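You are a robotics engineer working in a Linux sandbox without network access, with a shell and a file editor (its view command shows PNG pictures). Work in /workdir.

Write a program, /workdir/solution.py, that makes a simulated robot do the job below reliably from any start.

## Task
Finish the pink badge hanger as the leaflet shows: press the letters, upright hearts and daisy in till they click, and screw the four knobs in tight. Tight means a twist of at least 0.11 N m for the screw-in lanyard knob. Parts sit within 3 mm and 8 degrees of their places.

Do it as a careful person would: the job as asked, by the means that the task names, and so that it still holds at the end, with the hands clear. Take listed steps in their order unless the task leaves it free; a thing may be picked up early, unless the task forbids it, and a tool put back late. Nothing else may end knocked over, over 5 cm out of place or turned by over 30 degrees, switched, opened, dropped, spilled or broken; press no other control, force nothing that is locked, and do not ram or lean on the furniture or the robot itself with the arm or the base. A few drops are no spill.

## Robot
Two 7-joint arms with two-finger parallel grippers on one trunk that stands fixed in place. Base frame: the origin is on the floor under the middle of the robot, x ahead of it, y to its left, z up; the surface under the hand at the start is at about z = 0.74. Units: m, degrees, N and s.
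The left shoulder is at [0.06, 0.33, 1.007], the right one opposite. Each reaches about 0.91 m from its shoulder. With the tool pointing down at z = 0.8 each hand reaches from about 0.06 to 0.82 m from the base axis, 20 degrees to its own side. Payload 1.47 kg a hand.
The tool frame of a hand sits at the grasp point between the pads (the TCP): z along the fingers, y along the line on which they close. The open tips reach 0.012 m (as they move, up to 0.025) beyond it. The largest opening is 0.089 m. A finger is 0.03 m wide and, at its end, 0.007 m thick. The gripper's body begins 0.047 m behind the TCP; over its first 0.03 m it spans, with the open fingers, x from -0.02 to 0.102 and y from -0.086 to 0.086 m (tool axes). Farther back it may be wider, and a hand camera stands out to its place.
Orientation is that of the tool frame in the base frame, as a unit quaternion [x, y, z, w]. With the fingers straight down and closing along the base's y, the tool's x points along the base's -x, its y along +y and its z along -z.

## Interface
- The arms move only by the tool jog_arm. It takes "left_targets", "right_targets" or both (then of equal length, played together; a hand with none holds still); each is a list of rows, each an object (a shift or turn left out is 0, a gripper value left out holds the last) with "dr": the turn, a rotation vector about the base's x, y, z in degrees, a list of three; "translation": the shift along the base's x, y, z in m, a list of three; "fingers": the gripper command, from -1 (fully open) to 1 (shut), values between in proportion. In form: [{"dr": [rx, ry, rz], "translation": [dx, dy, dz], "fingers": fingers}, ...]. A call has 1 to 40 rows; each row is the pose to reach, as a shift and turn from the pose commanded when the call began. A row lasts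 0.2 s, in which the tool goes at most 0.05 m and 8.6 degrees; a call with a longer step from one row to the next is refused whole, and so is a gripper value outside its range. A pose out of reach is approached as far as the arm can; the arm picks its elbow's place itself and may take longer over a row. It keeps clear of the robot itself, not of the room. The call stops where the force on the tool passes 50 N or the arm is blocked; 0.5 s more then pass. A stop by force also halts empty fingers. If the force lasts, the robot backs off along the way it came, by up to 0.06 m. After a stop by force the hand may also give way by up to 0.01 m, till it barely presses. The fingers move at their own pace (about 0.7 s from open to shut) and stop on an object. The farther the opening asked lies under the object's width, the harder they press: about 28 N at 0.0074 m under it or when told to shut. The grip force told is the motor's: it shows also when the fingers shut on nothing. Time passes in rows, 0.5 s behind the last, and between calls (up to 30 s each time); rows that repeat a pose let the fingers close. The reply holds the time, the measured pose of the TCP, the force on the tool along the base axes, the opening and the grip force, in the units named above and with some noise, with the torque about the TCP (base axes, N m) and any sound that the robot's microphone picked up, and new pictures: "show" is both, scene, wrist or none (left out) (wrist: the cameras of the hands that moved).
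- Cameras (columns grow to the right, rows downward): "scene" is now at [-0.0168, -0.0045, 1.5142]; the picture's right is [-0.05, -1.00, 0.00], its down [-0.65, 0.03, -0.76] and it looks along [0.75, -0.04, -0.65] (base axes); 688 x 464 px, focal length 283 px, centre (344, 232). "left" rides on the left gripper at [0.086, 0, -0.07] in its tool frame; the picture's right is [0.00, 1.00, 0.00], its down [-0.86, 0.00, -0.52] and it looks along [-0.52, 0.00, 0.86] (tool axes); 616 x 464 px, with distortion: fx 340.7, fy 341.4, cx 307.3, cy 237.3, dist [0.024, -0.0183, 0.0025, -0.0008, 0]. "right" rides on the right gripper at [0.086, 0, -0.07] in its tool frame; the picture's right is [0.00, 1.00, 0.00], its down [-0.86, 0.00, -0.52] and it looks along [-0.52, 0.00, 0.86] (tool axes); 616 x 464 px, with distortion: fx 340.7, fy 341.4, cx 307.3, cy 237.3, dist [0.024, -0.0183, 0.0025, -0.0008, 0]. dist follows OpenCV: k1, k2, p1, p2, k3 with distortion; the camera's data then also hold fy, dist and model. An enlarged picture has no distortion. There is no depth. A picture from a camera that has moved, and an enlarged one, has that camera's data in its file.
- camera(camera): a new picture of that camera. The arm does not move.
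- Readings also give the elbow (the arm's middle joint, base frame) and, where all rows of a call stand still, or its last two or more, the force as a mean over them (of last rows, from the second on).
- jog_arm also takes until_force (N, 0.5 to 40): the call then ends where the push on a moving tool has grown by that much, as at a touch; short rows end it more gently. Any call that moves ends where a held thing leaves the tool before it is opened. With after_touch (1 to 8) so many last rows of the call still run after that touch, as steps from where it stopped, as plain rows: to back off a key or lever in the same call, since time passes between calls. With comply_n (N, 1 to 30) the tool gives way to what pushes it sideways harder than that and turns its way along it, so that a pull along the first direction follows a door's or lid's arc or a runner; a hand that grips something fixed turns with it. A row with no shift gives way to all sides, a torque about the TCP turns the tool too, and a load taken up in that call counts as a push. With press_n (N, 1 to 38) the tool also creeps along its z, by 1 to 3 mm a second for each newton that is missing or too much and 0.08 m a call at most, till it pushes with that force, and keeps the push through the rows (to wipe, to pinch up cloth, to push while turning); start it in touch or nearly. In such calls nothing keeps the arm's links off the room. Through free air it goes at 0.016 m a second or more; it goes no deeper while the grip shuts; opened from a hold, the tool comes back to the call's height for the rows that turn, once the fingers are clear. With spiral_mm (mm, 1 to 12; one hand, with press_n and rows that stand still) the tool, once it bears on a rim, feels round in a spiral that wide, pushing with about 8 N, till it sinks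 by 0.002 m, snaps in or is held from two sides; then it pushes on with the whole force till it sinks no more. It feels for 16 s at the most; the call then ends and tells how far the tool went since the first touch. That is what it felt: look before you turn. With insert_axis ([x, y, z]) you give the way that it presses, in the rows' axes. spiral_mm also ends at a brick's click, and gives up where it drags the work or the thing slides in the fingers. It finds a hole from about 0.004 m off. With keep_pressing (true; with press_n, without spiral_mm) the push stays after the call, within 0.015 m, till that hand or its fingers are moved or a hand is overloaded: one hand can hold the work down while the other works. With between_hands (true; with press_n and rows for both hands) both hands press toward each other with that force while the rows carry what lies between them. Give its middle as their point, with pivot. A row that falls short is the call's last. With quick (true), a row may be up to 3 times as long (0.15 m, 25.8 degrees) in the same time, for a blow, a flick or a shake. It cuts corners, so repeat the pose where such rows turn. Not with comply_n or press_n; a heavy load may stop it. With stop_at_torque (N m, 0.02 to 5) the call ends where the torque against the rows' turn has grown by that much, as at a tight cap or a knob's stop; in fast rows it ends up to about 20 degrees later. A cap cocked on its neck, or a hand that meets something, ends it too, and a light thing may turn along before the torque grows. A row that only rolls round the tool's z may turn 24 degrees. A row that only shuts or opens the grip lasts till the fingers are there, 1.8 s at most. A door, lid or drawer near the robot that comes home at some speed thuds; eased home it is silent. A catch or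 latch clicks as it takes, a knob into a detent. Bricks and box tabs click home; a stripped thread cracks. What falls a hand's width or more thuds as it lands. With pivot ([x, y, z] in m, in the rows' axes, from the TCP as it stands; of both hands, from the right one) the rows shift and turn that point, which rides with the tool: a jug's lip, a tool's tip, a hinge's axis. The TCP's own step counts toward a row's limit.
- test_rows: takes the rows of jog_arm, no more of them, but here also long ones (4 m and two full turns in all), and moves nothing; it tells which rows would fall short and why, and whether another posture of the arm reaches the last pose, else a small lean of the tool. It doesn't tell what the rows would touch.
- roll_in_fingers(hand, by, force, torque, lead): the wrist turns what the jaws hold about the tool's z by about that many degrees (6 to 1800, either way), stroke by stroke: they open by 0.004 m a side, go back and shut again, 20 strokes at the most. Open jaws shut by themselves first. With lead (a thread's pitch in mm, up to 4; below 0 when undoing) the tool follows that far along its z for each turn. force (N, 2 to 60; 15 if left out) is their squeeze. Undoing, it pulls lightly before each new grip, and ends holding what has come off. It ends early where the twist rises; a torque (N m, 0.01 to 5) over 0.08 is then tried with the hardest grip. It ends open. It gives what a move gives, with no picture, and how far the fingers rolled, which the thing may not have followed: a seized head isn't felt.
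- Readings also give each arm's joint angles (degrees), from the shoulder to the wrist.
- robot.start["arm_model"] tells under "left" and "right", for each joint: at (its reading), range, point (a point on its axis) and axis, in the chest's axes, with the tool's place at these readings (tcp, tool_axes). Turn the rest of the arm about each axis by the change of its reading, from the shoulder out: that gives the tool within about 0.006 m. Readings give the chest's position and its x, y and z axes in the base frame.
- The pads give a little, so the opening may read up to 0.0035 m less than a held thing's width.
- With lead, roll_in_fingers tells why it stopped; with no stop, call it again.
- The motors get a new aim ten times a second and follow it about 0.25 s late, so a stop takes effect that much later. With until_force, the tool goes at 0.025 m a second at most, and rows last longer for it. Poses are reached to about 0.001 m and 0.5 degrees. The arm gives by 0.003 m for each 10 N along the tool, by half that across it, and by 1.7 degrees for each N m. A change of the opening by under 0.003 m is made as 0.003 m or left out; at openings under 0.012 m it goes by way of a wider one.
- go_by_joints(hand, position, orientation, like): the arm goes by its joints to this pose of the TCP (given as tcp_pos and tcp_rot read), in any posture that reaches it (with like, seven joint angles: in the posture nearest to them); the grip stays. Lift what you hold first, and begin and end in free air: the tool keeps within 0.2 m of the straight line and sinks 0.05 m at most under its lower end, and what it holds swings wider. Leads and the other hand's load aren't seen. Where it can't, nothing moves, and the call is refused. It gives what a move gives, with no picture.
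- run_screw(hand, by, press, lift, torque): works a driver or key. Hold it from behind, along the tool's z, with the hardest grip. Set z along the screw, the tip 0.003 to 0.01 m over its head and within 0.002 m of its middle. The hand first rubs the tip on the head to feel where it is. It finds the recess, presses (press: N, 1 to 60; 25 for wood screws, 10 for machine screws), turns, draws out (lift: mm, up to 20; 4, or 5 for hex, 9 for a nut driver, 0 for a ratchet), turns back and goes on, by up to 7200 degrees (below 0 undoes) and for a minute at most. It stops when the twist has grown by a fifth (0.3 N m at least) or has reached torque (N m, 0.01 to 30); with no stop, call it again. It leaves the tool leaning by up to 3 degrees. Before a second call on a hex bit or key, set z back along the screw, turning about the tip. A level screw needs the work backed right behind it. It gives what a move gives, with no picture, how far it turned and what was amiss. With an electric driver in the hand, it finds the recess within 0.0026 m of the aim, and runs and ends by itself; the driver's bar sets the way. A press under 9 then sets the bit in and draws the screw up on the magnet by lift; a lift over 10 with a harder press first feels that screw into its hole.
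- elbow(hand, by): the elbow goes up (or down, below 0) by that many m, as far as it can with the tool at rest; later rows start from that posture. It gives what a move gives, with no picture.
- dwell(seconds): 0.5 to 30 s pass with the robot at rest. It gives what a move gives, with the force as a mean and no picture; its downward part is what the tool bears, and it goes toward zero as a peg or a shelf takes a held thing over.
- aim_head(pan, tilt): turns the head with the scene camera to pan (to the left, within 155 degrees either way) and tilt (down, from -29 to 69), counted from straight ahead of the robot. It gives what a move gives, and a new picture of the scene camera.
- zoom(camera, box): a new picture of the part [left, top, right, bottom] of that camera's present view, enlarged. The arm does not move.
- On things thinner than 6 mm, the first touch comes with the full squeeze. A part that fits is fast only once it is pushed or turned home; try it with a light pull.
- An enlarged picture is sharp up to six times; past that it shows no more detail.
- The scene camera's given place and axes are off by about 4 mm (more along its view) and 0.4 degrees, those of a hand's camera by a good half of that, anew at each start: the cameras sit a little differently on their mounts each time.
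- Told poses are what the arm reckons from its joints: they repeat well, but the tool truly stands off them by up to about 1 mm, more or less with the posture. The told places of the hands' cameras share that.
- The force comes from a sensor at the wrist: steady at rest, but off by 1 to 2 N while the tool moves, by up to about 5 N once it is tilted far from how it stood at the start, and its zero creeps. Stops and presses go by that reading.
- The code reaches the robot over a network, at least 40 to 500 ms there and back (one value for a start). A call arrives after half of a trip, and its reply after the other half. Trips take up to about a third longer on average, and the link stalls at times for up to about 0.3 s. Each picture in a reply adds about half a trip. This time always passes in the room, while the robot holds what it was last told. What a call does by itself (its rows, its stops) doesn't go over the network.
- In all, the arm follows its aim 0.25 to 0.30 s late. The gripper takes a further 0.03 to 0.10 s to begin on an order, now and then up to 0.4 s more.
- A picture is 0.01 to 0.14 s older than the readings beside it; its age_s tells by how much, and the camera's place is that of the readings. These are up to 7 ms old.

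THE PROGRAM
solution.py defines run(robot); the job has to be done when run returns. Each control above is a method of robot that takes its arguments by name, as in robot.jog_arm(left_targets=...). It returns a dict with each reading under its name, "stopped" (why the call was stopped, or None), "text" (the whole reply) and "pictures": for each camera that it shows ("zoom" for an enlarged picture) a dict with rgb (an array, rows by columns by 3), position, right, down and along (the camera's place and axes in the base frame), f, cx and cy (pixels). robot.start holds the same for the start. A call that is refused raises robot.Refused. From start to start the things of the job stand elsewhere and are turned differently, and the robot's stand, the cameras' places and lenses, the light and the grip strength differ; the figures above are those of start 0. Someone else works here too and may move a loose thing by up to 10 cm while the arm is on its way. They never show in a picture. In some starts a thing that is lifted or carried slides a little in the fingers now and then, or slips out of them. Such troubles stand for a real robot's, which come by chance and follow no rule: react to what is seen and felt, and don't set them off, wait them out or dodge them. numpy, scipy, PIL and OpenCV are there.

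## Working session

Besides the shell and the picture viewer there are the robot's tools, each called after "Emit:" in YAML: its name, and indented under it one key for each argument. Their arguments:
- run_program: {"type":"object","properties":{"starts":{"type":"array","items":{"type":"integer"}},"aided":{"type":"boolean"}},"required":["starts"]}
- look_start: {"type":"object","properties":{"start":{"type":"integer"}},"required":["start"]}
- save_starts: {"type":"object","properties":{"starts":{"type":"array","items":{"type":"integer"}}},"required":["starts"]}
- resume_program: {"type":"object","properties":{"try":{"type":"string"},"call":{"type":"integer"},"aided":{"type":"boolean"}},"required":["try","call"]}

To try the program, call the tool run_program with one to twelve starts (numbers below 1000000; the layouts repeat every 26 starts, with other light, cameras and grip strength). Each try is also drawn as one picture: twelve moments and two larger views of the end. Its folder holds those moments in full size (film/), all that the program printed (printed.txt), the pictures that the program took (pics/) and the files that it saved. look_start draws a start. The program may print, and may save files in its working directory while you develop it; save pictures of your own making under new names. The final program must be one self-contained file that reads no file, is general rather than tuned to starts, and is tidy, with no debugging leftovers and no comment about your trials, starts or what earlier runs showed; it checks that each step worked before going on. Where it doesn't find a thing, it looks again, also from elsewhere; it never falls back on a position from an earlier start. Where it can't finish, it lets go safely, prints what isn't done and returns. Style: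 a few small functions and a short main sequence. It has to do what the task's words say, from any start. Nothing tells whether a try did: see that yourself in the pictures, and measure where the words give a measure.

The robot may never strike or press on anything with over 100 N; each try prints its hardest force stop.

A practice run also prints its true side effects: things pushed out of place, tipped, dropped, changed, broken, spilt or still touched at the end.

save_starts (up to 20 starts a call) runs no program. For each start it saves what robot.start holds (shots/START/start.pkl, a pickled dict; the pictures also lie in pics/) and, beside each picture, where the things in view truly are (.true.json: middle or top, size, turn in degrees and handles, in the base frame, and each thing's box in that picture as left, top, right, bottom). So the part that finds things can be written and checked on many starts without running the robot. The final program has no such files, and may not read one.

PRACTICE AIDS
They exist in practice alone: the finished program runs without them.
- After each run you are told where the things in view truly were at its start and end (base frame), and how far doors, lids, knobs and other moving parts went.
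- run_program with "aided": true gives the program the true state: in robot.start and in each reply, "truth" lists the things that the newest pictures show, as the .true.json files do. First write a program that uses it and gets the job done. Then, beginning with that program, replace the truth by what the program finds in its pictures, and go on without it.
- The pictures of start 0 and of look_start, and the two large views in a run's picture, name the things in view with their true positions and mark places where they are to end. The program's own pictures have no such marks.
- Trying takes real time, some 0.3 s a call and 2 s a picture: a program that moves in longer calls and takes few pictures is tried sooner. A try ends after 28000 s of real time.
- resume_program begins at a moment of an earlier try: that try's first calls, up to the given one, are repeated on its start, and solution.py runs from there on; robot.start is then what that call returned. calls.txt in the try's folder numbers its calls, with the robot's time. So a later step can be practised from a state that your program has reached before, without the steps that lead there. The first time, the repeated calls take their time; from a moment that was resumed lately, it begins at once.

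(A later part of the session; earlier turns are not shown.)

View /workdir/v/m.png

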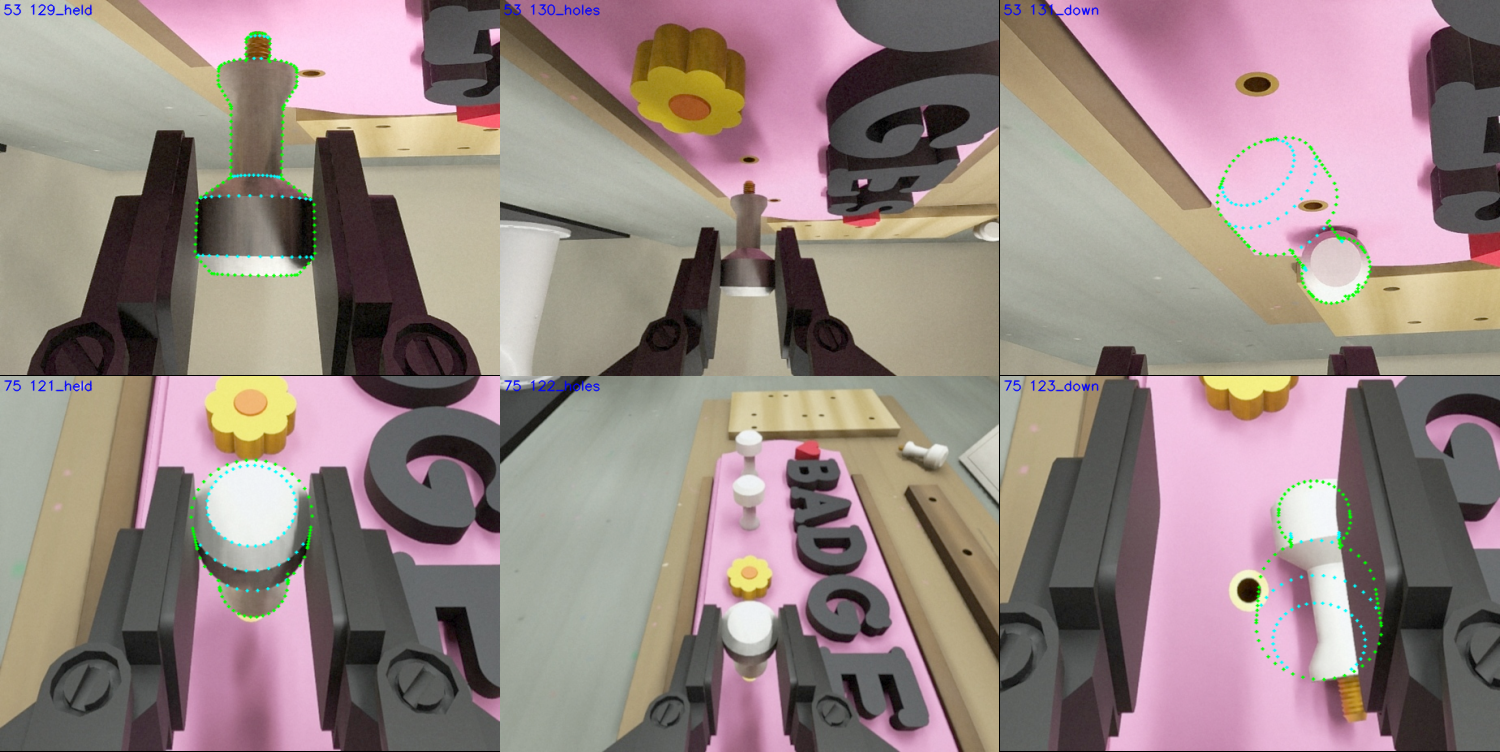

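```bash
cd /workdir; wc -l src/*.py; cat build.sh; cat src/1_head.py src/3_shapes.py
```

```text
   60 src/1_head.py
   55 src/2_outlines.py
  185 src/3_shapes.py
  218 src/4_vision.py
  152 src/5_arm.py
  160 src/6_plan.py
  177 src/7_rig.py
   88 src/8_board.py
   41 src/9_survey.py
  170 src/9a_job.py
  268 src/9b_hands.py
  102 src/9c_main.py
 1676 total
#!/bin/bash
# no flag: dev/sol.py ; -s: dev build as solution.py ; -f: final build (dev lines stripped)
cd /workdir; export LC_ALL=C
cat src/[0-9]*.py > dev/sol.py
[ "$1" = "-s" ] && cp dev/sol.py solution.py
[ "$1" = "-f" ] && grep -v '# dev$' dev/sol.py > solution.py
exit 0
"""Finishes the badge hanger: presses in the letters, hearts and daisy, then screws in the four knobs.

Each part is found with the cameras by fitting its shape to the picture's edges. A grip is planned that lets it go
straight into its holes; where there is none, it is set down in a better pose and taken anew.
Poses are 4 x 4 matrices, lengths are in metres and angles in radians unless said otherwise.
"""
from collections import namedtuple
from contextlib import suppress
from functools import cached_property, lru_cache, partial
from itertools import islice
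from types import SimpleNamespace

import sys; sys.path.insert(0, '/workdir/dev')  # dev
from devlog import trace, note, keep, dump  # dev
import cv2
import numpy as np
from numpy.linalg import inv, norm
from scipy import ndimage, sparse
from scipy.optimize import least_squares
from scipy.spatial import ConvexHull, KDTree
from scipy.spatial.transform import Rotation

cv2.setNumThreads(1)
MM = 0.001
DEG = np.pi / 180
UP = np.array([0.0, 0.0, 1.0])
NOTHING = np.zeros((0, 3))
RANDOM = np.random.default_rng(0)

# The kit, in mm. The board's frame lies in the middle of the plaque's face: x to the letters' tops, y left, z up.
LETTERS = ("B", "A", "D", "G", "E", "S")
THICKNESS, PEG_LENGTH, THREAD_START, THREAD_PITCH = 13.6 * MM, 8.7 * MM, 6 * MM, 1 * MM
TIGHT = 0.17  # N m: safely over the 0.11 that is asked for
MOST_TRIES = 16
PEG_PROFILE = [(0, -8.7), (1.9, -8.7), (3, -7.2), (3, 0)]
STUD_PROFILE = [(0, -8.5), (2, -8.5), (2.8, -7.5), (2.8, 0)]
KNOB_PROFILE = [(0, 0), (9, 0), (9, 3.3), (5.9, 8.5), (5.5, 24.5), (12.5, 29.3), (12.5, 40.5), (9, 44), (0, 44)]
PEG_OFFSET = {"B": (12, 0), "A": (0, 11.2), "D": (12, 0), "G": (20, 0), "E": (12, 0), "S": (20, 0)}
PLACES = [("B", 28.5, 140.4), ("A", 20.5, 76.45), ("D", 28.5, 39.45), ("G", 28.5, -25.5), ("E", 28.5, -64.5),
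          ("S", 28.5, -127.5), ("heart", 28.5, 172), ("heart", 28.5, -172), ("daisy", -35.5, 0),
          ("knob", -35.5, 140), ("knob", -35.5, 65), ("knob", -35.5, -65), ("knob", -35.5, -140)]
# The work board's blocks as (x from, x to, y from, y to, top), each mirrored to the other side.
BLOCKS = [(-115, 205, 0, 400, -19), (78, 90, 0, 156, -11), (-90, -78, 0, 156, -11), (-20, 20, 226, 238, -11),
          (-65, 165, 255, 395, -7.7), (130, 161, 0, 130, -7.5),
          (-77, 77, 0, 190, 0), (-62, 62, 0, 197, 0), (-49, 49, 0, 209, 0), (-38, 38, 0, 218, 0), (-24, 24, 0, 225, 0)]
TABLE, WALL, LEFT_END, DECK = -28, -610, 605, 58  # no part stands as high as the deck
LEAFLET = (239, -197, 227, 263, 0.567)  # its foot's x, y from, y to, its height and how it leans back
PLAQUE_HEIGHT = 0.74 - TABLE * MM


class Trouble(Exception):
    """A step didn't work out."""


class NoGrip(Trouble):
    """The fingers can't get at a part."""


class Lost(Trouble):
    """A part isn't where it was thought to be."""


# ---------------------------------------------------------------- poses and shapes

def unit(v):
    return v / np.maximum(norm(v, axis=-1, keepdims=True), 1e-12)


def pose(R=np.eye(3), p=np.zeros(3)):
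    T = np.zeros(np.broadcast_shapes(np.shape(R)[:-2], np.shape(p)[:-1]) + (4, 4))
    T[..., :3, :3], T[..., :3, 3], T[..., 3, 3] = R, p, 1
    return T


def apply(T, points):
    return points @ np.swapaxes(T[..., :3, :3], -1, -2) + T[..., None, :3, 3]


def shifted(T, by):
    return pose(T[..., :3, :3], T[..., :3, 3] + by)


def turn(axis, angle):
    """Rotations about axis 0, 1 or 2, for an angle or an array of them."""
    i, j = (axis + 1) % 3, (axis + 2) % 3
    R = np.zeros(np.shape(angle) + (3, 3))
    R[..., axis, axis] = 1
    R[..., i, i] = R[..., j, j] = np.cos(angle)
    R[..., j, i] = np.sin(angle)
    R[..., i, j] = -R[..., j, i]
    return R


def facing(direction):
    """A rotation whose z runs along the direction."""
    x, y, z = np.moveaxis(unit(direction), -1, 0)
    return turn(2, np.arctan2(y, x)) @ turn(1, np.arccos(z))


def rotvec(R):
    return Rotation.from_matrix(R[..., :3, :3]).as_rotvec()


def grid(*axes):
    """All combinations of the axes' values, one to a row."""
    return np.stack(np.meshgrid(*axes, indexing="ij"), -1).reshape(-1, len(axes))


def looked_up(table, index):
    """The table's entries at these rows of indices, each held within its bounds."""
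    return table.ravel()[np.ravel_multi_index(np.moveaxis(index, -1, 0), table.shape, mode="clip")]


def face_rings(kind):
    if kind == "daisy":
        arc = np.linspace(-73, 73, 8)[:-1] * DEG
        petal = np.c_[10.7 + 5.3 * np.cos(arc), 5.3 * np.sin(arc)] * MM
        return [np.vstack([petal @ turn(2, k * 45 * DEG)[:2, :2].T for k in range(8)])]
    return [np.array([p.split(",") for p in ring.split()], float) * 0.1 * MM for ring in OUTLINES[kind].split("|")]


def prism_edges(ring, step=1.2 * MM):
    """Rows of (point, tangent, both faces' normals, length) along the edges of an extruded ring."""
    ring = np.c_[ring, np.zeros(len(ring))]
    side = np.roll(ring, -1, 0) - ring
    tangent = unit(side)
    normal = np.cross(tangent, UP)
    arc = np.r_[0, np.cumsum(norm(side, axis=1))]
    at = np.arange(step / 2, arc[-1], step)
    i = np.searchsorted(arc, at) - 1
    rim, up = ring[i] + tangent[i] * (at - arc[i])[:, None], np.tile(UP, (len(i), 1))
    rows = [np.c_[rim + z * UP, tangent[i], sign * up, normal[i], np.full(len(i), step)]
            for z, sign in ((0, -1), (THICKNESS, 1))]
    for z in (np.arange(8) + 0.5) * THICKNESS / 8:
        rows.append(np.c_[ring + z * UP, 0 * ring + UP, np.roll(normal, 1, 0), normal, np.full(len(ring), THICKNESS / 8)])
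    return np.vstack(rows)


def lathe_edges(profile, centre, count):
    """The same for a profile of (radius, height) that is turned about z."""
    corners = np.array([(r, 0, z) for r, z in profile]) * MM
    side = np.diff(corners, axis=0)
    normal = np.cross([0, 1, 0], unit(side))
    rows = [np.r_[corners[i], 0, 1, 0, normal[i - 1], normal[i], 2 * np.pi * corners[i, 0] / count]
            for i in range(1, len(side))]
    half = turn(2, np.pi / count)
    for start, along, n in zip(corners, side, normal):
        pieces = int(np.ceil(norm(along) / (1.5 * MM))) if along[2] else 0
        rows += [np.r_[start + along * (k + 0.5) / pieces, unit(along), n @ half, half @ n, norm(along) / pieces]
                 for k in range(pieces)]
    rows = np.array(rows)
    spun = np.einsum("kij,nvj->knvi", turn(2, np.arange(count) * 2 * np.pi / count), rows[:, :12].reshape(-1, 4, 3))
    spun[:, :, 0] += centre
    return np.c_[spun.reshape(-1, 12), np.tile(rows[:, 12], count)]


def peg_centres(kind):
    offset = np.r_[PEG_OFFSET.get(kind, (0, 0)), 0] * MM
    return np.unique([offset, -offset], axis=0)


class Shape:
    """A part's edges and solid. The origin is where its pegs leave the body; z points away from them."""
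    CELL = 0.5 * MM
    MARCH = np.r_[np.arange(1, 8, 1.0), np.arange(8, 50, 3.0)] * MM

    def __init__(self, kind):
        self.kind, self.pegs = kind, peg_centres(kind)
        self.family = "letter" if kind in LETTERS else kind
        self.symmetry = {"S": 2, "daisy": 8, "knob": 360}.get(kind, 1)
        self.twins = pose(turn(2, np.linspace(0, 2 * np.pi, min(self.symmetry, 24), endpoint=False)))
        self.rings = [] if kind == "knob" else face_rings(kind)
        body = np.vstack([prism_edges(ring) for ring in self.rings] or [lathe_edges(KNOB_PROFILE, 0, 36)])
        profile = STUD_PROFILE if kind == "knob" else PEG_PROFILE
        edges = np.vstack([body] + [lathe_edges(profile, peg, 16) for peg in self.pegs])
        self.points, self.tangent, self.left, self.right = np.split(edges[:, :12], 4, axis=1)
        self.length, self.is_body = edges[:, 12], np.arange(len(edges)) < len(body)
        self.sharp = np.sum(self.left * self.right, 1) < np.cos(35 * DEG)
        self.centre = (body[:, :3].min(0) + body[:, :3].max(0)) / 2
        self.corner = self.points.min(0) - 2 * MM
        self.solid = self.voxels(profile)
        self.surface = self.points[np.unique(np.round(self.points / (2.5 * MM)), axis=0, return_index=True)[1]]

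    def voxels(self, peg_profile):
        x, y, z = (np.arange(a, b + 2 * MM, self.CELL) for a, b in zip(self.corner, self.points.max(0)))

        def turned(profile, centre):
            radius, height = np.array(profile).T * MM
            return np.hypot(x[:, None, None] - centre[0], y[:, None] - centre[1]) < np.interp(z, height, radius, 0, 0)

        if self.rings:
            face = np.zeros((len(x), len(y)), np.uint8)
            cv2.fillPoly(face, [np.int32((r - self.corner[:2])[:, ::-1] / self.CELL * 16) for r in self.rings], 1, 8, 4)
            solid = (face[:, :, None] > 0) & (z >= 0) & (z <= THICKNESS)
        else:
            solid = turned(KNOB_PROFILE, (0, 0))
        for peg in self.pegs:
            solid |= turned(peg_profile, peg)
        return ndimage.binary_erosion(solid)

    def holds(self, points):
        return looked_up(self.solid, ((points - self.corner) / self.CELL + 0.5).astype(np.intp))

    def seen_edges(self, eye):
        """The edge points that show from the eye, and for each whether it borders on the background."""
        ray = unit(eye - self.points)
        a, b = np.einsum("ij,ij->i", self.left, ray), np.einsum("ij,ij->i", self.right, ray)
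        rim = a * b < 0
        i = np.flatnonzero(rim | (self.sharp & (np.minimum(a, b) > 0.12)))
        i = i[~self.holds(self.points[i, None] + ray[i, None] * self.MARCH[:, None]).any(1)]
        return i, rim[i] & ~self.holds(self.points[i, None] - ray[i, None] * self.MARCH[::2, None]).any(1)


shape_of = lru_cache(None)(Shape)
Part = namedtuple("Part", "shape pose")


def middle(part):
    return apply(part.pose, part.shape.centre[None])[0]


def outline(part):
    return apply(part.pose, part.shape.surface)


def twist(M):
    """How far a rotation turns about z."""
    return np.arctan2(M[1, 0] - M[0, 1], M[0, 0] + M[1, 1])


def turn_between(shape, A, B):
    """The angle between two orientations of the shape, its symmetry left aside."""
    M, step = A[:3, :3].T @ B[:3, :3], 2 * np.pi / shape.symmetry
    return np.hypot(np.arccos(np.clip(M[2, 2], -1, 1)), (twist(M) + step / 2) % step - step / 2)


def aligned(part, like):
    """The same part, its pose turned by the shape's symmetry so as to be most like the other pose."""
    step = 2 * np.pi / part.shape.symmetry
    return Part(part.shape, part.pose @ pose(turn(2, step * np.round(twist(inv(part.pose) @ like) / step))))


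def differs(part, other, shift, angle):
    return (part.shape is not other.shape or norm(middle(part) - middle(other)) > shift
            or turn_between(part.shape, part.pose, other.pose) > angle)
```

```bash
cd /workdir; cat src/9a_job.py src/9b_hands.py src/9c_main.py
```

```text
# ---------------------------------------------------------------- the workplace

class Bench:
    """What is known of the board and of the parts, loose or fixed."""

    def __init__(self, rig):
        self.rig, self.loose, self.fixed = rig, [], []
        self.board = self.locate_board()
        self.furnish()
        self.calibrate_cameras()

    def furnish(self, without=None):
        self.rig.room = Room(self.board, [part for part in self.loose + self.fixed if part is not without])
        return self.rig.room

    def board_views(self):
        rig = self.rig
        yield from (rig.lens[hand] for hand in ("right", "left"))
        for y in (0, -0.25, 0.25):
            yield rig.view("scene", grid([0.35, 0.8], [y - 0.3, y + 0.3], [PLAQUE_HEIGHT]))
        for hand, by in (("right", -0.1), ("left", -0.2), ("right", 0.1)):
            rig.shift(hand, np.array([0, by, 0]))
            yield rig.view(hand)

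    def locate_board(self):
        for view in self.board_views():
            board = find_board(view)
            if board is not None:
                return board
        raise Trouble("the plaque isn't to be seen")

    def plaque_views(self, hand):
        """Pictures from several sides in which enough of the plaque's holes show."""
        point = apply(self.board, np.array([[0.01, 0.1 * (hand == "left"), 0]]))[0]
        for x, y in ((0.5, 0), (0, -0.6), (-0.3, 0), (0.4, -0.4), (0, 0), (0.3, 0.3)):
            with suppress(Trouble):
                view = self.rig.view(self.rig.look_at([hand], point, 0.28, np.array([x, y * SIDE[hand], -1])))
                if len(match_holes(view, apply(self.board, plaque_holes()), 12 * MM)[0]) >= 6:
                    yield view

    def calibrate_cameras(self):
        """Looks at the plaque from three sides with each hand, then with the head."""
        rig, boards = self.rig, []
        for hand in ("right", "left"):
            views = list(islice(self.plaque_views(hand), 3))
            if len(views) < 2:
                raise Trouble("too few of the plaque's holes show")
            rig.mount[hand], board = calibrate(views, self.board, 0.02)
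            note("calibrated", hand, rig.mount[hand][:3, 3] / MM, board[:3, 3] / MM)  # dev
            boards.append(board)
        self.board = pose(Rotation.from_matrix(np.array(boards)[:, :3, :3]).mean().as_matrix(), np.mean(boards, 0)[:3, 3])
        self.furnish()
        rig.park(*SIDE)
        rig.mount["scene"] = calibrate([rig.view("scene", apply(self.board, 1.2 * plaque_holes()))], self.board, 1e-4)[0]

    def places(self):
        return [Part(shape_of(kind), self.board @ pose(p=np.array([x, y, 0]) * MM)) for kind, x, y in PLACES]

    def missing(self, family, parts=None):
        """The kinds of that family that aren't among the parts, or else among all that are known."""
        kinds = [kind for kind, _, _ in PLACES if shape_of(kind).family == family]
        for part in self.loose + self.fixed if parts is None else parts:
            if part.shape.kind in kinds:
                kinds.remove(part.shape.kind)
        return kinds

    def forget(self, part):
        """Strikes out what was known of the part, and of any other that was thought to lie there."""
        self.loose = [other for other in self.loose if norm(middle(part) - middle(other)) > 12 * MM
                      and not (other.shape is part.shape and part.shape.family == "letter")]

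    def record(self, part, fixed=False):
        self.forget(part)
        alike = [other for other in self.loose if other.shape is part.shape]
        if alike and not fixed and part.shape.kind not in self.missing(part.shape.family):
            self.forget(min(alike, key=lambda other: norm(middle(other) - middle(part))))
        (self.fixed if fixed else self.loose).append(part)
        self.furnish()

    def grounded(self, part):
        """The part raised or lowered a little, so that it neither sinks into what it lies on nor floats over it."""
        heights = Room(self.board, []).above(outline(part)[:, None] + grid([-4.5, 4.5], [-4.5, 4.5], [0.7]) * MM)
        error = np.clip(0, heights.min(), heights.max(1).min())
        return Part(part.shape, shifted(part.pose, -error * UP)) if abs(error) < 4.5 * MM else part

    def spots(self, view, *hands):
        covered = [finger for hand in hands for finger in self.rig.fingers(hand)]
        return spots_in(view, self.board, covered + [outline(part) for part in self.fixed])

    def identify(self, hand, kinds, point):
        """Looks at the point from above and from the sides, till it is clear what lies there and how."""
        rig, views, fits, direction = self.rig, [], [], -UP
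        for turned in (0, 2.4, 0):
            with suppress(Trouble):
                rig.look_at([hand], point, CLOSE_UP, direction)
            views.append(rig.view(hand, ball(point, 0.048)))
            fits = recognise([f.part for f in fits[:4]] + rough_parts(kinds, views[-1], point, 10), views)
            best = fits[0]
            rival = max([f.merit for f in fits if differs(f.part, best.part, 5 * MM, 12 * DEG)] + [0])
            note("  found", best.part.shape.kind, "merit", best.merit, "rival", rival, "share", best.share, middle(best.part) / MM, "tilt", np.arccos(best.part.pose[2, 2]) / DEG, keep("close", views[-1], parts=[best.part]))  # dev
            if best.share < 0.3 or (views[1:] and best.merit > rival + 8):
                break
            point = middle(best.part) if best.share > 0.6 else point
            side = np.arctan(np.tan(np.arctan2(*best.part.pose[1::-1, 2]))) + turned + RANDOM.normal(0, 0.3)
            direction = np.array([0.7 * np.cos(side), 0.7 * np.sin(side), -1])
        new = all(norm(middle(best.part) - middle(other)) > 12 * MM for other in self.fixed)
        return self.grounded(best.part) if best.share > 0.45 and best.merit > 0 and new else None

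    def inspect(self, family, point):
        """Looks closely for a part of that family at or near the point, and notes it."""
        kinds = self.missing(family, self.fixed) if family == "letter" else [family]
        hand = self.rig.look_at(SIDE, point, CLOSE_UP)
        view = self.rig.view(hand)
        spots = [(norm(spot - point) / 0.12 - strength, spot) for strength, sort, spot in self.spots(view, hand)
                 if sort == family and self.is_new(family, spot, 0.02)]
        note("inspect", family, hand, point, keep("wide", view), np.sort([s for s, p in spots])[:3])  # dev
        for rank, spot in sorted(spots + [(0.05, point)], key=lambda spot: spot[0])[:3]:
            part = self.identify(hand, kinds, spot) if rank < 0.7 else None
            if part:
                self.record(part)
                return part
        return None

    def is_new(self, family, point, distance):
        return all(norm(point - middle(part)) > (distance if part.shape.family == family else 0.012) for part in self.loose)

    def survey(self):
        """Finds the loose parts with the head's camera, and takes a close look at those that are new."""
        rig, spots = self.rig, []
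        rig.park(*SIDE)
        for side in (-1, 1):
            view = rig.view("scene", apply(self.board, grid([-0.3, 0.3], [-0.03 * side, 0.54 * side], [-0.02])))
            spots += [spot for spot in self.spots(view, *SIDE) if (spot[2][1] - self.board[1, 3]) * side > -0.01]
            keep("head", view)  # dev
        self.follow_up(spots, 4)
        note("surveyed", [part.shape.kind for part in self.loose])  # dev

    def follow_up(self, spots, rounds):
        """Inspects the strongest spots, from left to right, till nothing is missing or little hope is left."""
        spots = sorted(spots, key=lambda spot: -spot[0])
        for _ in range(rounds):
            spots = [spot for spot in spots if self.is_new(*spot[1:], 0.036)]
            batch = [spot for family in TINT for spot in [s for s in spots if s[1] == family][:len(self.missing(family))]]
            spots = [spot for spot in spots if not any(spot is other for other in batch)]
            for _, family, point in sorted(batch, key=lambda spot: -spot[2][1]):
                if self.missing(family) and self.is_new(family, point, 0.03):
                    with suppress(Trouble):
                        self.inspect(family, point)

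    def sweep(self, point):
        """Searches round a point with a hand's camera."""
        hand = self.rig.look_at(SIDE, point, 0.3)
        self.follow_up(self.spots(self.rig.view(hand), hand), 1)

    def find(self, place):
        """The nearest loose part for a place, if any is to be found. If none is known, head and hands look for one."""
        points = apply(self.board, grid([-0.15, 0.13], [0, 0.22, -0.22, 0.44, -0.44], [-0.02]))
        searches = [self.survey] + [partial(self.sweep, point) for point in points]
        while not any(part.shape is place.shape for part in self.loose):
            if not searches:
                return None
            with suppress(Trouble):
                searches.pop(0)()
        return min((part for part in self.loose if part.shape is place.shape), key=lambda part: gap(part, place))


def gap(part, other):
    return KDTree(outline(part)).query(outline(other))[0].min()


# ---------------------------------------------------------------- moving a part

def over(tool, part, width):
    """The tool's pose drawn back till its fingertips are well clear of the part."""
    up = way_in(tool)
    tips = apply(tool, grid([-PAD_WIDTH / 2, PAD_WIDTH / 2], [0], [finger_tip(width)]))
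    return shifted(tool, up * (np.max(outline(part) @ up) - np.min(tips @ up) + 22 * MM))


def look_down(rig, hand, part, in_hole=False):
    """The part as the hand's camera sees it now. A knob in its hole may not show on the pale plaque: it is felt later."""
    view = rig.view(hand, ball(middle(part), 0.04))
    seen = see_again(view, part)
    note("  see", part.shape.kind, hand, "share", seen.share, "moved", (middle(seen.part) - middle(part)) / MM, rotvec(seen.part.pose @ inv(part.pose)) / DEG, keep("down", view, parts=[seen.part]))  # dev
    if seen.share > 0.45:
        return seen.part
    if in_hole and part.shape.kind == "knob":
        return part
    raise Lost(f"the {part.shape.kind} isn't where it was")


def reach_for(bench, part, hand, grip, width):
    """Brings the open fingers round the part. Gives the part as it was seen from close by."""
    rig = bench.rig
    bench.furnish()
    rig.open(hand, width + 2 * GAP)
    rig.travel(hand, over(part.pose @ grip, part, width), part.pose @ grip)
    seen = bench.grounded(look_down(rig, hand, part))
    if differs(seen, part, 6 * MM, 10 * DEG):
        raise Lost(f"the {part.shape.kind} lies differently now")
    tool = seen.pose @ grip
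    up = way_in(tool)
    bench.furnish(without=part)
    if rig.line(hand, over(tool, seen, width), until_force=5) or rig.line(hand, tool, 3 * MM, until_force=5):
        note("  touched", (rig.tool(hand) - tool)[:3, 3] / MM)  # dev
        if norm((rig.tool(hand) - tool)[:3, 3]) > 3 * MM:
            raise Trouble(f"the fingers met something at the {part.shape.kind}")
        rig.shift(hand, 1.5 * MM * up)
    return seen


def pick(bench, part, hand, grip, width):
    """Takes the part up, with no more than a light pull if it is on the plaque. Gives it in the tool's frame."""
    rig = bench.rig
    seen = reach_for(bench, part, hand, grip, width)
    rig.open(hand, 0)
    held = Part(part.shape, inv(rig.tool(hand)) @ seen.pose)
    note("  shut", (rig.width(hand) - width) / MM, rig.state[hand + "_force"], "off", held.pose[:3, 3] / MM - inv(grip)[:3, 3] / MM)  # dev
    bench.forget(part)
    rig.load[hand] = outline(held)
    on_plaque = np.all(abs((inv(bench.board) @ seen.pose)[:2, 3]) < [0.07, 0.2])
    if rig.shift(hand, 0.035 * UP, 4 * MM, until_force=4 if on_plaque else 10):
        let_go(bench, hand, held)
        raise Lost(f"the {part.shape.kind} didn't come up")
    return held


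def see_held(rig, hand, held):
    """Measures how the part sits in the fingers, and tells whether it showed clearly."""
    if rig.width(hand) < 5 * MM:
        raise Lost(f"the {held.shape.kind} isn't in the fingers")
    tool = rig.tool(hand)
    part = Part(held.shape, tool @ held.pose)

    def between_pads(other):
        across = apply(inv(tool), outline(other))[:, 1]
        rolled = abs(abs(other.pose[:3, 2] @ tool[:3, 1]) - abs(part.pose[:3, 2] @ tool[:3, 1]))
        return rolled < 0.5 and min(-across.min(), across.max()) > rig.width(hand) / 2 - 3 * MM

    view = rig.view(hand, ball(middle(part), 0.04))
    seen = see_again(view, part, between_pads)
    note("  held", seen.share, "shift", (middle(seen.part) - middle(part)) @ tool[:3, :3] / MM, "turn", rotvec(seen.part.pose @ inv(part.pose)) @ tool[:3, :3] / DEG, keep("held", view, parts=[seen.part]))  # dev
    held = Part(held.shape, inv(tool) @ seen.part.pose)
    rig.load[hand] = outline(held)
    return held, seen.share > 0.5


def insert(bench, hand, held, place):
    """Lowers the pegs into their holes, feeling round if they land beside them. Tells whether they went in."""
    rig = bench.rig
    target = Part(held.shape, sight_holes(rig.view(hand), apply(bench.board, plaque_holes()), place.pose))
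    home = aligned(target, rig.tool(hand) @ held.pose).pose @ inv(held.pose)
    is_knob = held.shape.kind == "knob"
    enough = THREAD_START + MM if is_knob else np.clip(1.8 * MM - rig.room.clearance(home, rig.width(hand)), 4.5 * MM, 5.6 * MM)

    def left():
        return rig.tool(hand)[2, 3] - home[2, 3]

    if not rig.line(hand, shifted(home, 12 * MM * UP), 5 * MM, until_force=5):
        rig.line(hand, shifted(home, -MM * UP), 0.8 * MM, until_force=3)
    note("  holes", (target.pose - place.pose)[:3, 3] / MM, "touch", (rig.tool(hand) - home)[:3, 3] / MM)  # dev
    if is_knob and left() < THREAD_START - 2 * MM:
        return False
    if enough < left() < PEG_LENGTH - 2 * MM:
        rig.line(hand, shifted(home, -MM * UP), 0.5 * MM, until_force=7)
        note("  pushed", (rig.tool(hand) - home)[:3, 3] / MM)  # dev
    if enough < left() < PEG_LENGTH + 1.2 * MM:
        rig.jog(hand, [{}] * 2, press_n=9, spiral_mm=3, insert_axis=[0, 0, -1])
        note("  spiral", (rig.tool(hand) - home)[:3, 3] / MM, rig.state["stopped"])  # dev
    return left() < enough


def let_go(bench, hand, held):
    """Opens the fingers and draws them back. Gives the part where it was left."""
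    rig = bench.rig
    part, width = Part(held.shape, rig.tool(hand) @ held.pose), rig.width(hand) + 2 * GAP + MM
    rig.open(hand, width)
    rig.load[hand] = NOTHING
    rig.line(hand, over(rig.tool(hand), part, width), 8 * MM)
    return part


def set_down(bench, hand, held, stop):
    """Lays the part on the table, or lets it go just over it where the fingers can't get lower, and looks at it."""
    rig = bench.rig
    tool = stop.pose @ inv(held.pose)
    tool = shifted(tool, UP * max(1.2 * MM - rig.room.clearance(tool, rig.width(hand)), 0.5 * MM))
    rig.travel(hand, shifted(tool, 0.015 * UP), tool)
    rig.line(hand, tool, 2 * MM, until_force=3)
    if not bench.inspect(held.shape.family, middle(let_go(bench, hand, held))):
        raise Lost(f"the {held.shape.kind} isn't where it was laid")


def drag(bench, part):
    """Draws a part that no grip can get at toward the open, with the fingertips set lightly on it."""
    rig, room = bench.rig, bench.furnish(without=part)
    spot, points = free_spot(room), outline(part)

    def hardship(way):
        there = Access(room, part.shape, grips_of(part.shape), Stop("source", shifted(part.pose, way)))
        return min(there.take.min(), 20) + 100 * norm(middle(part) + way - spot)

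    ways = [way for way in turn(2, np.arange(12) * np.pi / 6) @ [0.03, 0, 0]
            if room.above(points + np.linspace(way / 3, way, 3)[:, None]).min() > -2 * MM]
    if not ways:
        raise NoGrip(f"the fingers can't get at the {part.shape.kind}")
    way, top = min(ways, key=hardship), np.r_[middle(part)[:2], points[:, 2].max()]
    tips = apply(pose(DOWNWARD), grid([-PAD_WIDTH / 2, PAD_WIDTH / 2], [-7 * MM, 7 * MM], [finger_tip(0)]))
    lowest = tips[..., 2:] < tips[..., 2:].min(1, keepdims=True) + MM
    tools = pose(DOWNWARD, top - np.sum(tips * lowest, 1) / lowest.sum(1))
    spare = room.clearance(shifted(tools, np.linspace(0 * way, way, 3)[:, None]), 0.0).min(0)
    hand, tool = rig.handiest(tools, 30 * (1 + DOWNWARD[:, 2, 2]) + np.where(spare > 0, np.maximum(6 - spare / MM, 0), np.inf))
    note("DRAG", part.shape.kind, hand, way, "z", tool[:3, 2], "of", len(ways))  # dev
    bench.furnish()
    rig.travel(hand, shifted(tool, 0.028 * UP), tool, shifted(tool, way))
    rig.open(hand, 0)
    if rig.line(hand, shifted(tool, -0.015 * UP), 2 * MM, until_force=3):
        rig.shift(hand, way - 0.7 * MM * UP, 2 * MM, until_force=8)
    note("  dragged", (rig.tool(hand) - tool)[:3, 3] / MM, rig.state[hand + "_force"], rig.state["stopped"])  # dev
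    rig.shift(hand, 0.03 * UP, 8 * MM)
    bench.forget(part)
    bench.inspect(part.shape.family, middle(part) + way)


def move(bench, part, place, detour=False, whim=0):
    """Takes a part into its holes, or else to where a better grip can be had. Plans anew if it slides in the fingers."""
    rig, goal, misses, doubted = bench.rig, Stop("place", place.pose), 0, False
    dump("plan%03d" % rig.state["clock"], bench, part=(part.shape.kind, part.pose), place=place.pose)  # dev
    try:
        hand, grip, width, stop = plan_move(bench.furnish(without=part), part, goal, detour, whim)
    except NoGrip:
        return drag(bench, part)
    note("MOVE", part.shape.kind, hand, "to", stop.role, "pick z", (part.pose @ grip)[:3, 2], "put z", (stop.pose @ grip)[:3, 2], "w", width / MM)  # dev
    held, planned = pick(bench, part, hand, grip, width), Part(part.shape, inv(grip))
    for _ in range(10):
        held, clear = see_held(rig, hand, held)
        if misses == 2 or differs(held, planned, 4 * MM, 6 * DEG):
            planned, stop = held, plan_onward(rig.room, hand, held, rig.width(hand), goal, detour or misses >= 2)
        if stop.role == "table":
            return set_down(bench, hand, held, stop)
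        hover = shifted(stop.pose, 22 * MM * UP)
        if differs(Part(held.shape, hover), Part(held.shape, rig.tool(hand) @ held.pose), 8 * MM, 8 * DEG):
            rig.travel(hand, hover @ inv(held.pose), stop.pose @ inv(held.pose))
        elif not clear and not doubted:
            doubted = True
            rig.travel(hand, shifted(hover @ inv(held.pose), np.array([-0.13, 0, 0.06])))
        elif insert(bench, hand, held, stop):
            return bench.record(look_down(rig, hand, let_go(bench, hand, held), in_hole=True))
        else:
            misses += 1
            rig.shift(hand, 14 * MM * UP, 4 * MM)
    raise Trouble(f"the {part.shape.kind} wouldn't go in")


# ---------------------------------------------------------------- fastening a part

def is_seated(part, place, turn_allowed=np.pi):
    """Whether the part stands in the place's holes, turned by no more than is allowed."""
    T = inv(place.pose) @ aligned(part, place.pose).pose
    height, lean = (THREAD_START + 3 * MM, 15 * DEG) if part.shape.kind == "knob" else (5.5 * MM, 8 * DEG)
    note("  seat?", T[:3, 3] / MM, "lean", np.arccos(T[2, 2]) / DEG, "twist", twist(T) / DEG) if norm(T[:3, 3]) < 0.02 else None  # dev
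    return norm(T[:2, 3]) < 7 * MM and T[2, 3] < height and T[2, 2] > np.cos(lean) and abs(twist(T)) < turn_allowed


def from_above(rig, place, part, yaws, height):
    """The handiest hand, and its pose straight over the part in its place, at one of these turns and that high."""
    foot = np.r_[part.pose[:2, 3], place.pose[2, 3]]
    tools = pose(place.pose[:3, :3] @ turn(2, yaws) @ turn(0, np.pi), foot + height * UP)
    return rig.handiest(tools)


def feel_top(rig, place, part):
    """Sets the fingertips on a part, over its pegs. Gives the hand, and how far the part stands over its home."""
    span = np.ptp(part.shape.pegs, axis=0)
    width = max(norm(span) - 7 * MM, 0)
    yaws = np.arctan2(span[1], span[0]) + np.array([0.5, -0.5]) * np.pi if span.any() else np.arange(8) * np.pi / 4
    hand, tool = from_above(rig, place, part, yaws, part.shape.points[:, 2].max() + finger_tip(width))
    rig.travel(hand, shifted(tool, 0.028 * UP))
    rig.open(hand, width)
    if not rig.line(hand, shifted(tool, -6 * MM * UP), 2 * MM, until_force=3):
        raise Lost(f"the {part.shape.kind} isn't in its place")
    note("  fingertips at", (rig.tool(hand) - tool)[:3, 3] / MM, hand)  # dev
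    return hand, rig.tool(hand)[2, 3] - tool[2, 3]


def press_home(rig, place, part, clicks):
    """Presses on the part till that many clicks have been heard in all. Tells whether they have."""
    hand, _ = feel_top(rig, place, part)
    for force in (24, 31, 37):
        rig.press(hand, force)
        note("  pressed", force, rig.state[hand + "_force"], rig.state.get("heard"))  # dev
        if rig.clicks() >= clicks:
            break
    rig.press(hand, 1)
    rig.shift(hand, 0.03 * UP, 8 * MM)
    return rig.clicks() >= clicks


def grip_knob(rig, place, knob):
    """Shuts the fingers on the knob's head from straight above. Gives the hand and the knob as it stands in it."""
    width = 2 * KNOB_PROFILE[5][0] * MM
    height = knob.pose[2, 3] - place.pose[2, 3] + 25 * MM + finger_tip(width)
    hand, tool = from_above(rig, place, knob, np.arange(8) * np.pi / 4, height)
    rig.open(hand, width + 4 * GAP)
    rig.travel(hand, over(tool, knob, width))
    seen = look_down(rig, hand, knob, in_hole=True)
    tool = shifted(tool, (seen.pose - knob.pose)[:3, 3])
    if (not is_seated(seen, place) or rig.line(hand, over(tool, seen, width), until_force=5)
            or rig.line(hand, tool, 3 * MM, until_force=5)):
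        raise Trouble("the fingers don't get round the knob")
    rig.open(hand, 0)
    note("  knob gripped", rig.width(hand) / MM, rig.state[hand + "_force"])  # dev
    if rig.width(hand) < width - 5 * MM:
        raise Lost("the knob isn't in its place")
    return hand, Part(knob.shape, inv(tool) @ seen.pose)


def screw_home(bench, place, knob):
    """Rolls the knob down till the twist says that it is tight, and feels whether it is down on the plaque."""
    rig = bench.rig
    hand, held = grip_knob(rig, place, knob)
    for _ in range(5):
        stopped = rig.call("roll_in_fingers", hand=hand, by=1080, lead=THREAD_PITCH / MM, torque=TIGHT)
        note("  rolled", rig.state.get("fingers rolled"), stopped, rig.state[hand + "_force"], rig.state.get("heard"))  # dev
        tight = "rose to the torque" in str(stopped) and rig.state["fingers rolled"] < 20
        if tight:
            break
    knob = Part(knob.shape, pose(place.pose[:3, :3], let_go(bench, hand, held).pose[:3, 3]))
    hand, height = feel_top(rig, place, knob)
    rig.shift(hand, 0.03 * UP, 8 * MM)
    if height > 3 * MM and tight:
        hand, held = grip_knob(rig, place, Part(knob.shape, shifted(place.pose, height * UP)))
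        rig.call("roll_in_fingers", hand=hand, by=-1080, lead=-THREAD_PITCH / MM)
        let_go(bench, hand, held)
    if height > 3 * MM or not tight:
        raise Trouble("the knob isn't down tight")


# ---------------------------------------------------------------- the job

def free_hands(bench):
    """Lays down what a hand still holds and lifts the hands clear. Gives the point under a hand that held something."""
    rig, point = bench.rig, None
    for hand in set(SIDE) - rig.parked:
        if len(rig.load[hand]):
            if rig.width(hand) > 5 * MM:
                spot = free_spot(rig.room)
                rig.shift(hand, max(0.015 - rig.headroom(hand, rig.tool(hand)), 0) * UP, until_force=5)
                rig.shift(hand, (spot - apply(rig.tool(hand), rig.load[hand]).mean(0)) * [1, 1, 0], until_force=5)
                rig.shift(hand, (spot - rig.tool(hand)[:3, 3]) * UP, 5 * MM, until_force=3)
            point = np.r_[apply(rig.tool(hand), rig.load[hand]).mean(0)[:2], bench.board[2, 3] - 0.01]
            rig.open(hand, rig.width(hand) + 2 * GAP)
            rig.load[hand] = NOTHING
        if rig.headroom(hand, rig.tool(hand)) < 0:
            rig.shift(hand, 0.04 * way_in(rig.tool(hand)), 8 * MM)
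    return point


def recover(bench, part, trouble):
    """Frees the hands and finds out what has become of the part."""
    with suppress(Trouble):
        point = free_hands(bench)
        bench.furnish()
        bench.forget(part)
        found = bench.inspect(part.shape.family, middle(part) if point is None else point)
        if not found and point is None and not isinstance(trouble, Lost):
            bench.record(part)
    with suppress(Trouble):
        if bench.missing(part.shape.family):
            bench.survey()


def clear_away(bench, part):
    """Lays a part that is in the way aside."""
    move(bench, part, next(place for place in bench.places() if place.shape is part.shape), detour=True)


def install(bench, place):
    """Brings a part to the place and fastens it, looking again after each mishap. Tells whether that worked."""
    clicks, mishaps, hemmed_in, stuck = bench.rig.clicks() + 1, 0, False, False
    for tries in range(MOST_TRIES):
        part = bench.find(place)
        if part is None:
            break
        blockers = [other for other in bench.loose if other is not part
                    and min(gap(other, place), gap(other, part) if hemmed_in else 1) < (0.05 if hemmed_in else 0.015)]
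        try:
            if blockers:
                part, hemmed_in = blockers[RANDOM.integers(len(blockers))], False
                clear_away(bench, part)
            elif stuck or not is_seated(part, place, (3 + tries / 4) * DEG):
                stuck = False
                move(bench, part, place, whim=2 * mishaps)
            elif place.shape.kind == "knob":
                screw_home(bench, place, part)
                return True
            elif press_home(bench.rig, place, part, clicks):
                return True
            else:
                stuck = True
                raise Trouble("no click was heard")
        except Trouble as trouble:
            print(f"{place.shape.kind}: {trouble}; looking again")
            note("TROUBLE", trouble)  # dev
            mishaps, hemmed_in = mishaps + 1, isinstance(trouble, NoGrip)
            recover(bench, part, trouble)
    return False


def mend(bench):
    """Presses the parts anew, the latest first, as long as one has been heard to pop out. Tells whether none is out."""
    rig, pressed = bench.rig, [part for part in bench.fixed if part.shape.rings]

    def all_in():
        return rig.clicks() - rig.heard.count("pop") >= len(pressed)

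    for part in reversed(pressed):
        if not all_in():
            press_home(rig, part, part, rig.clicks() + 1)
    return all_in()


def run(robot):
    rig, undone = Rig(robot), [kind for kind, _, _ in PLACES]
    try:
        bench = Bench(rig)
        for place in bench.places():
            if install(bench, place):
                note("=== DONE", place.shape.kind)  # dev
                bench.record(place, fixed=True)
                undone.remove(place.shape.kind)
        if not mend(bench):
            undone.append("a part that has popped out")
        rig.park(*SIDE)
    except Trouble as trouble:
        print("Stopped:", trouble)
    print("Not done: " + ", ".join(undone) if undone else "All parts have clicked in and all knobs are tight.")
    note("END", undone, rig.heard, "cpu", __import__("time").process_time(), "rss", __import__("resource").getrusage(0).ru_maxrss // 1000)  # dev
```

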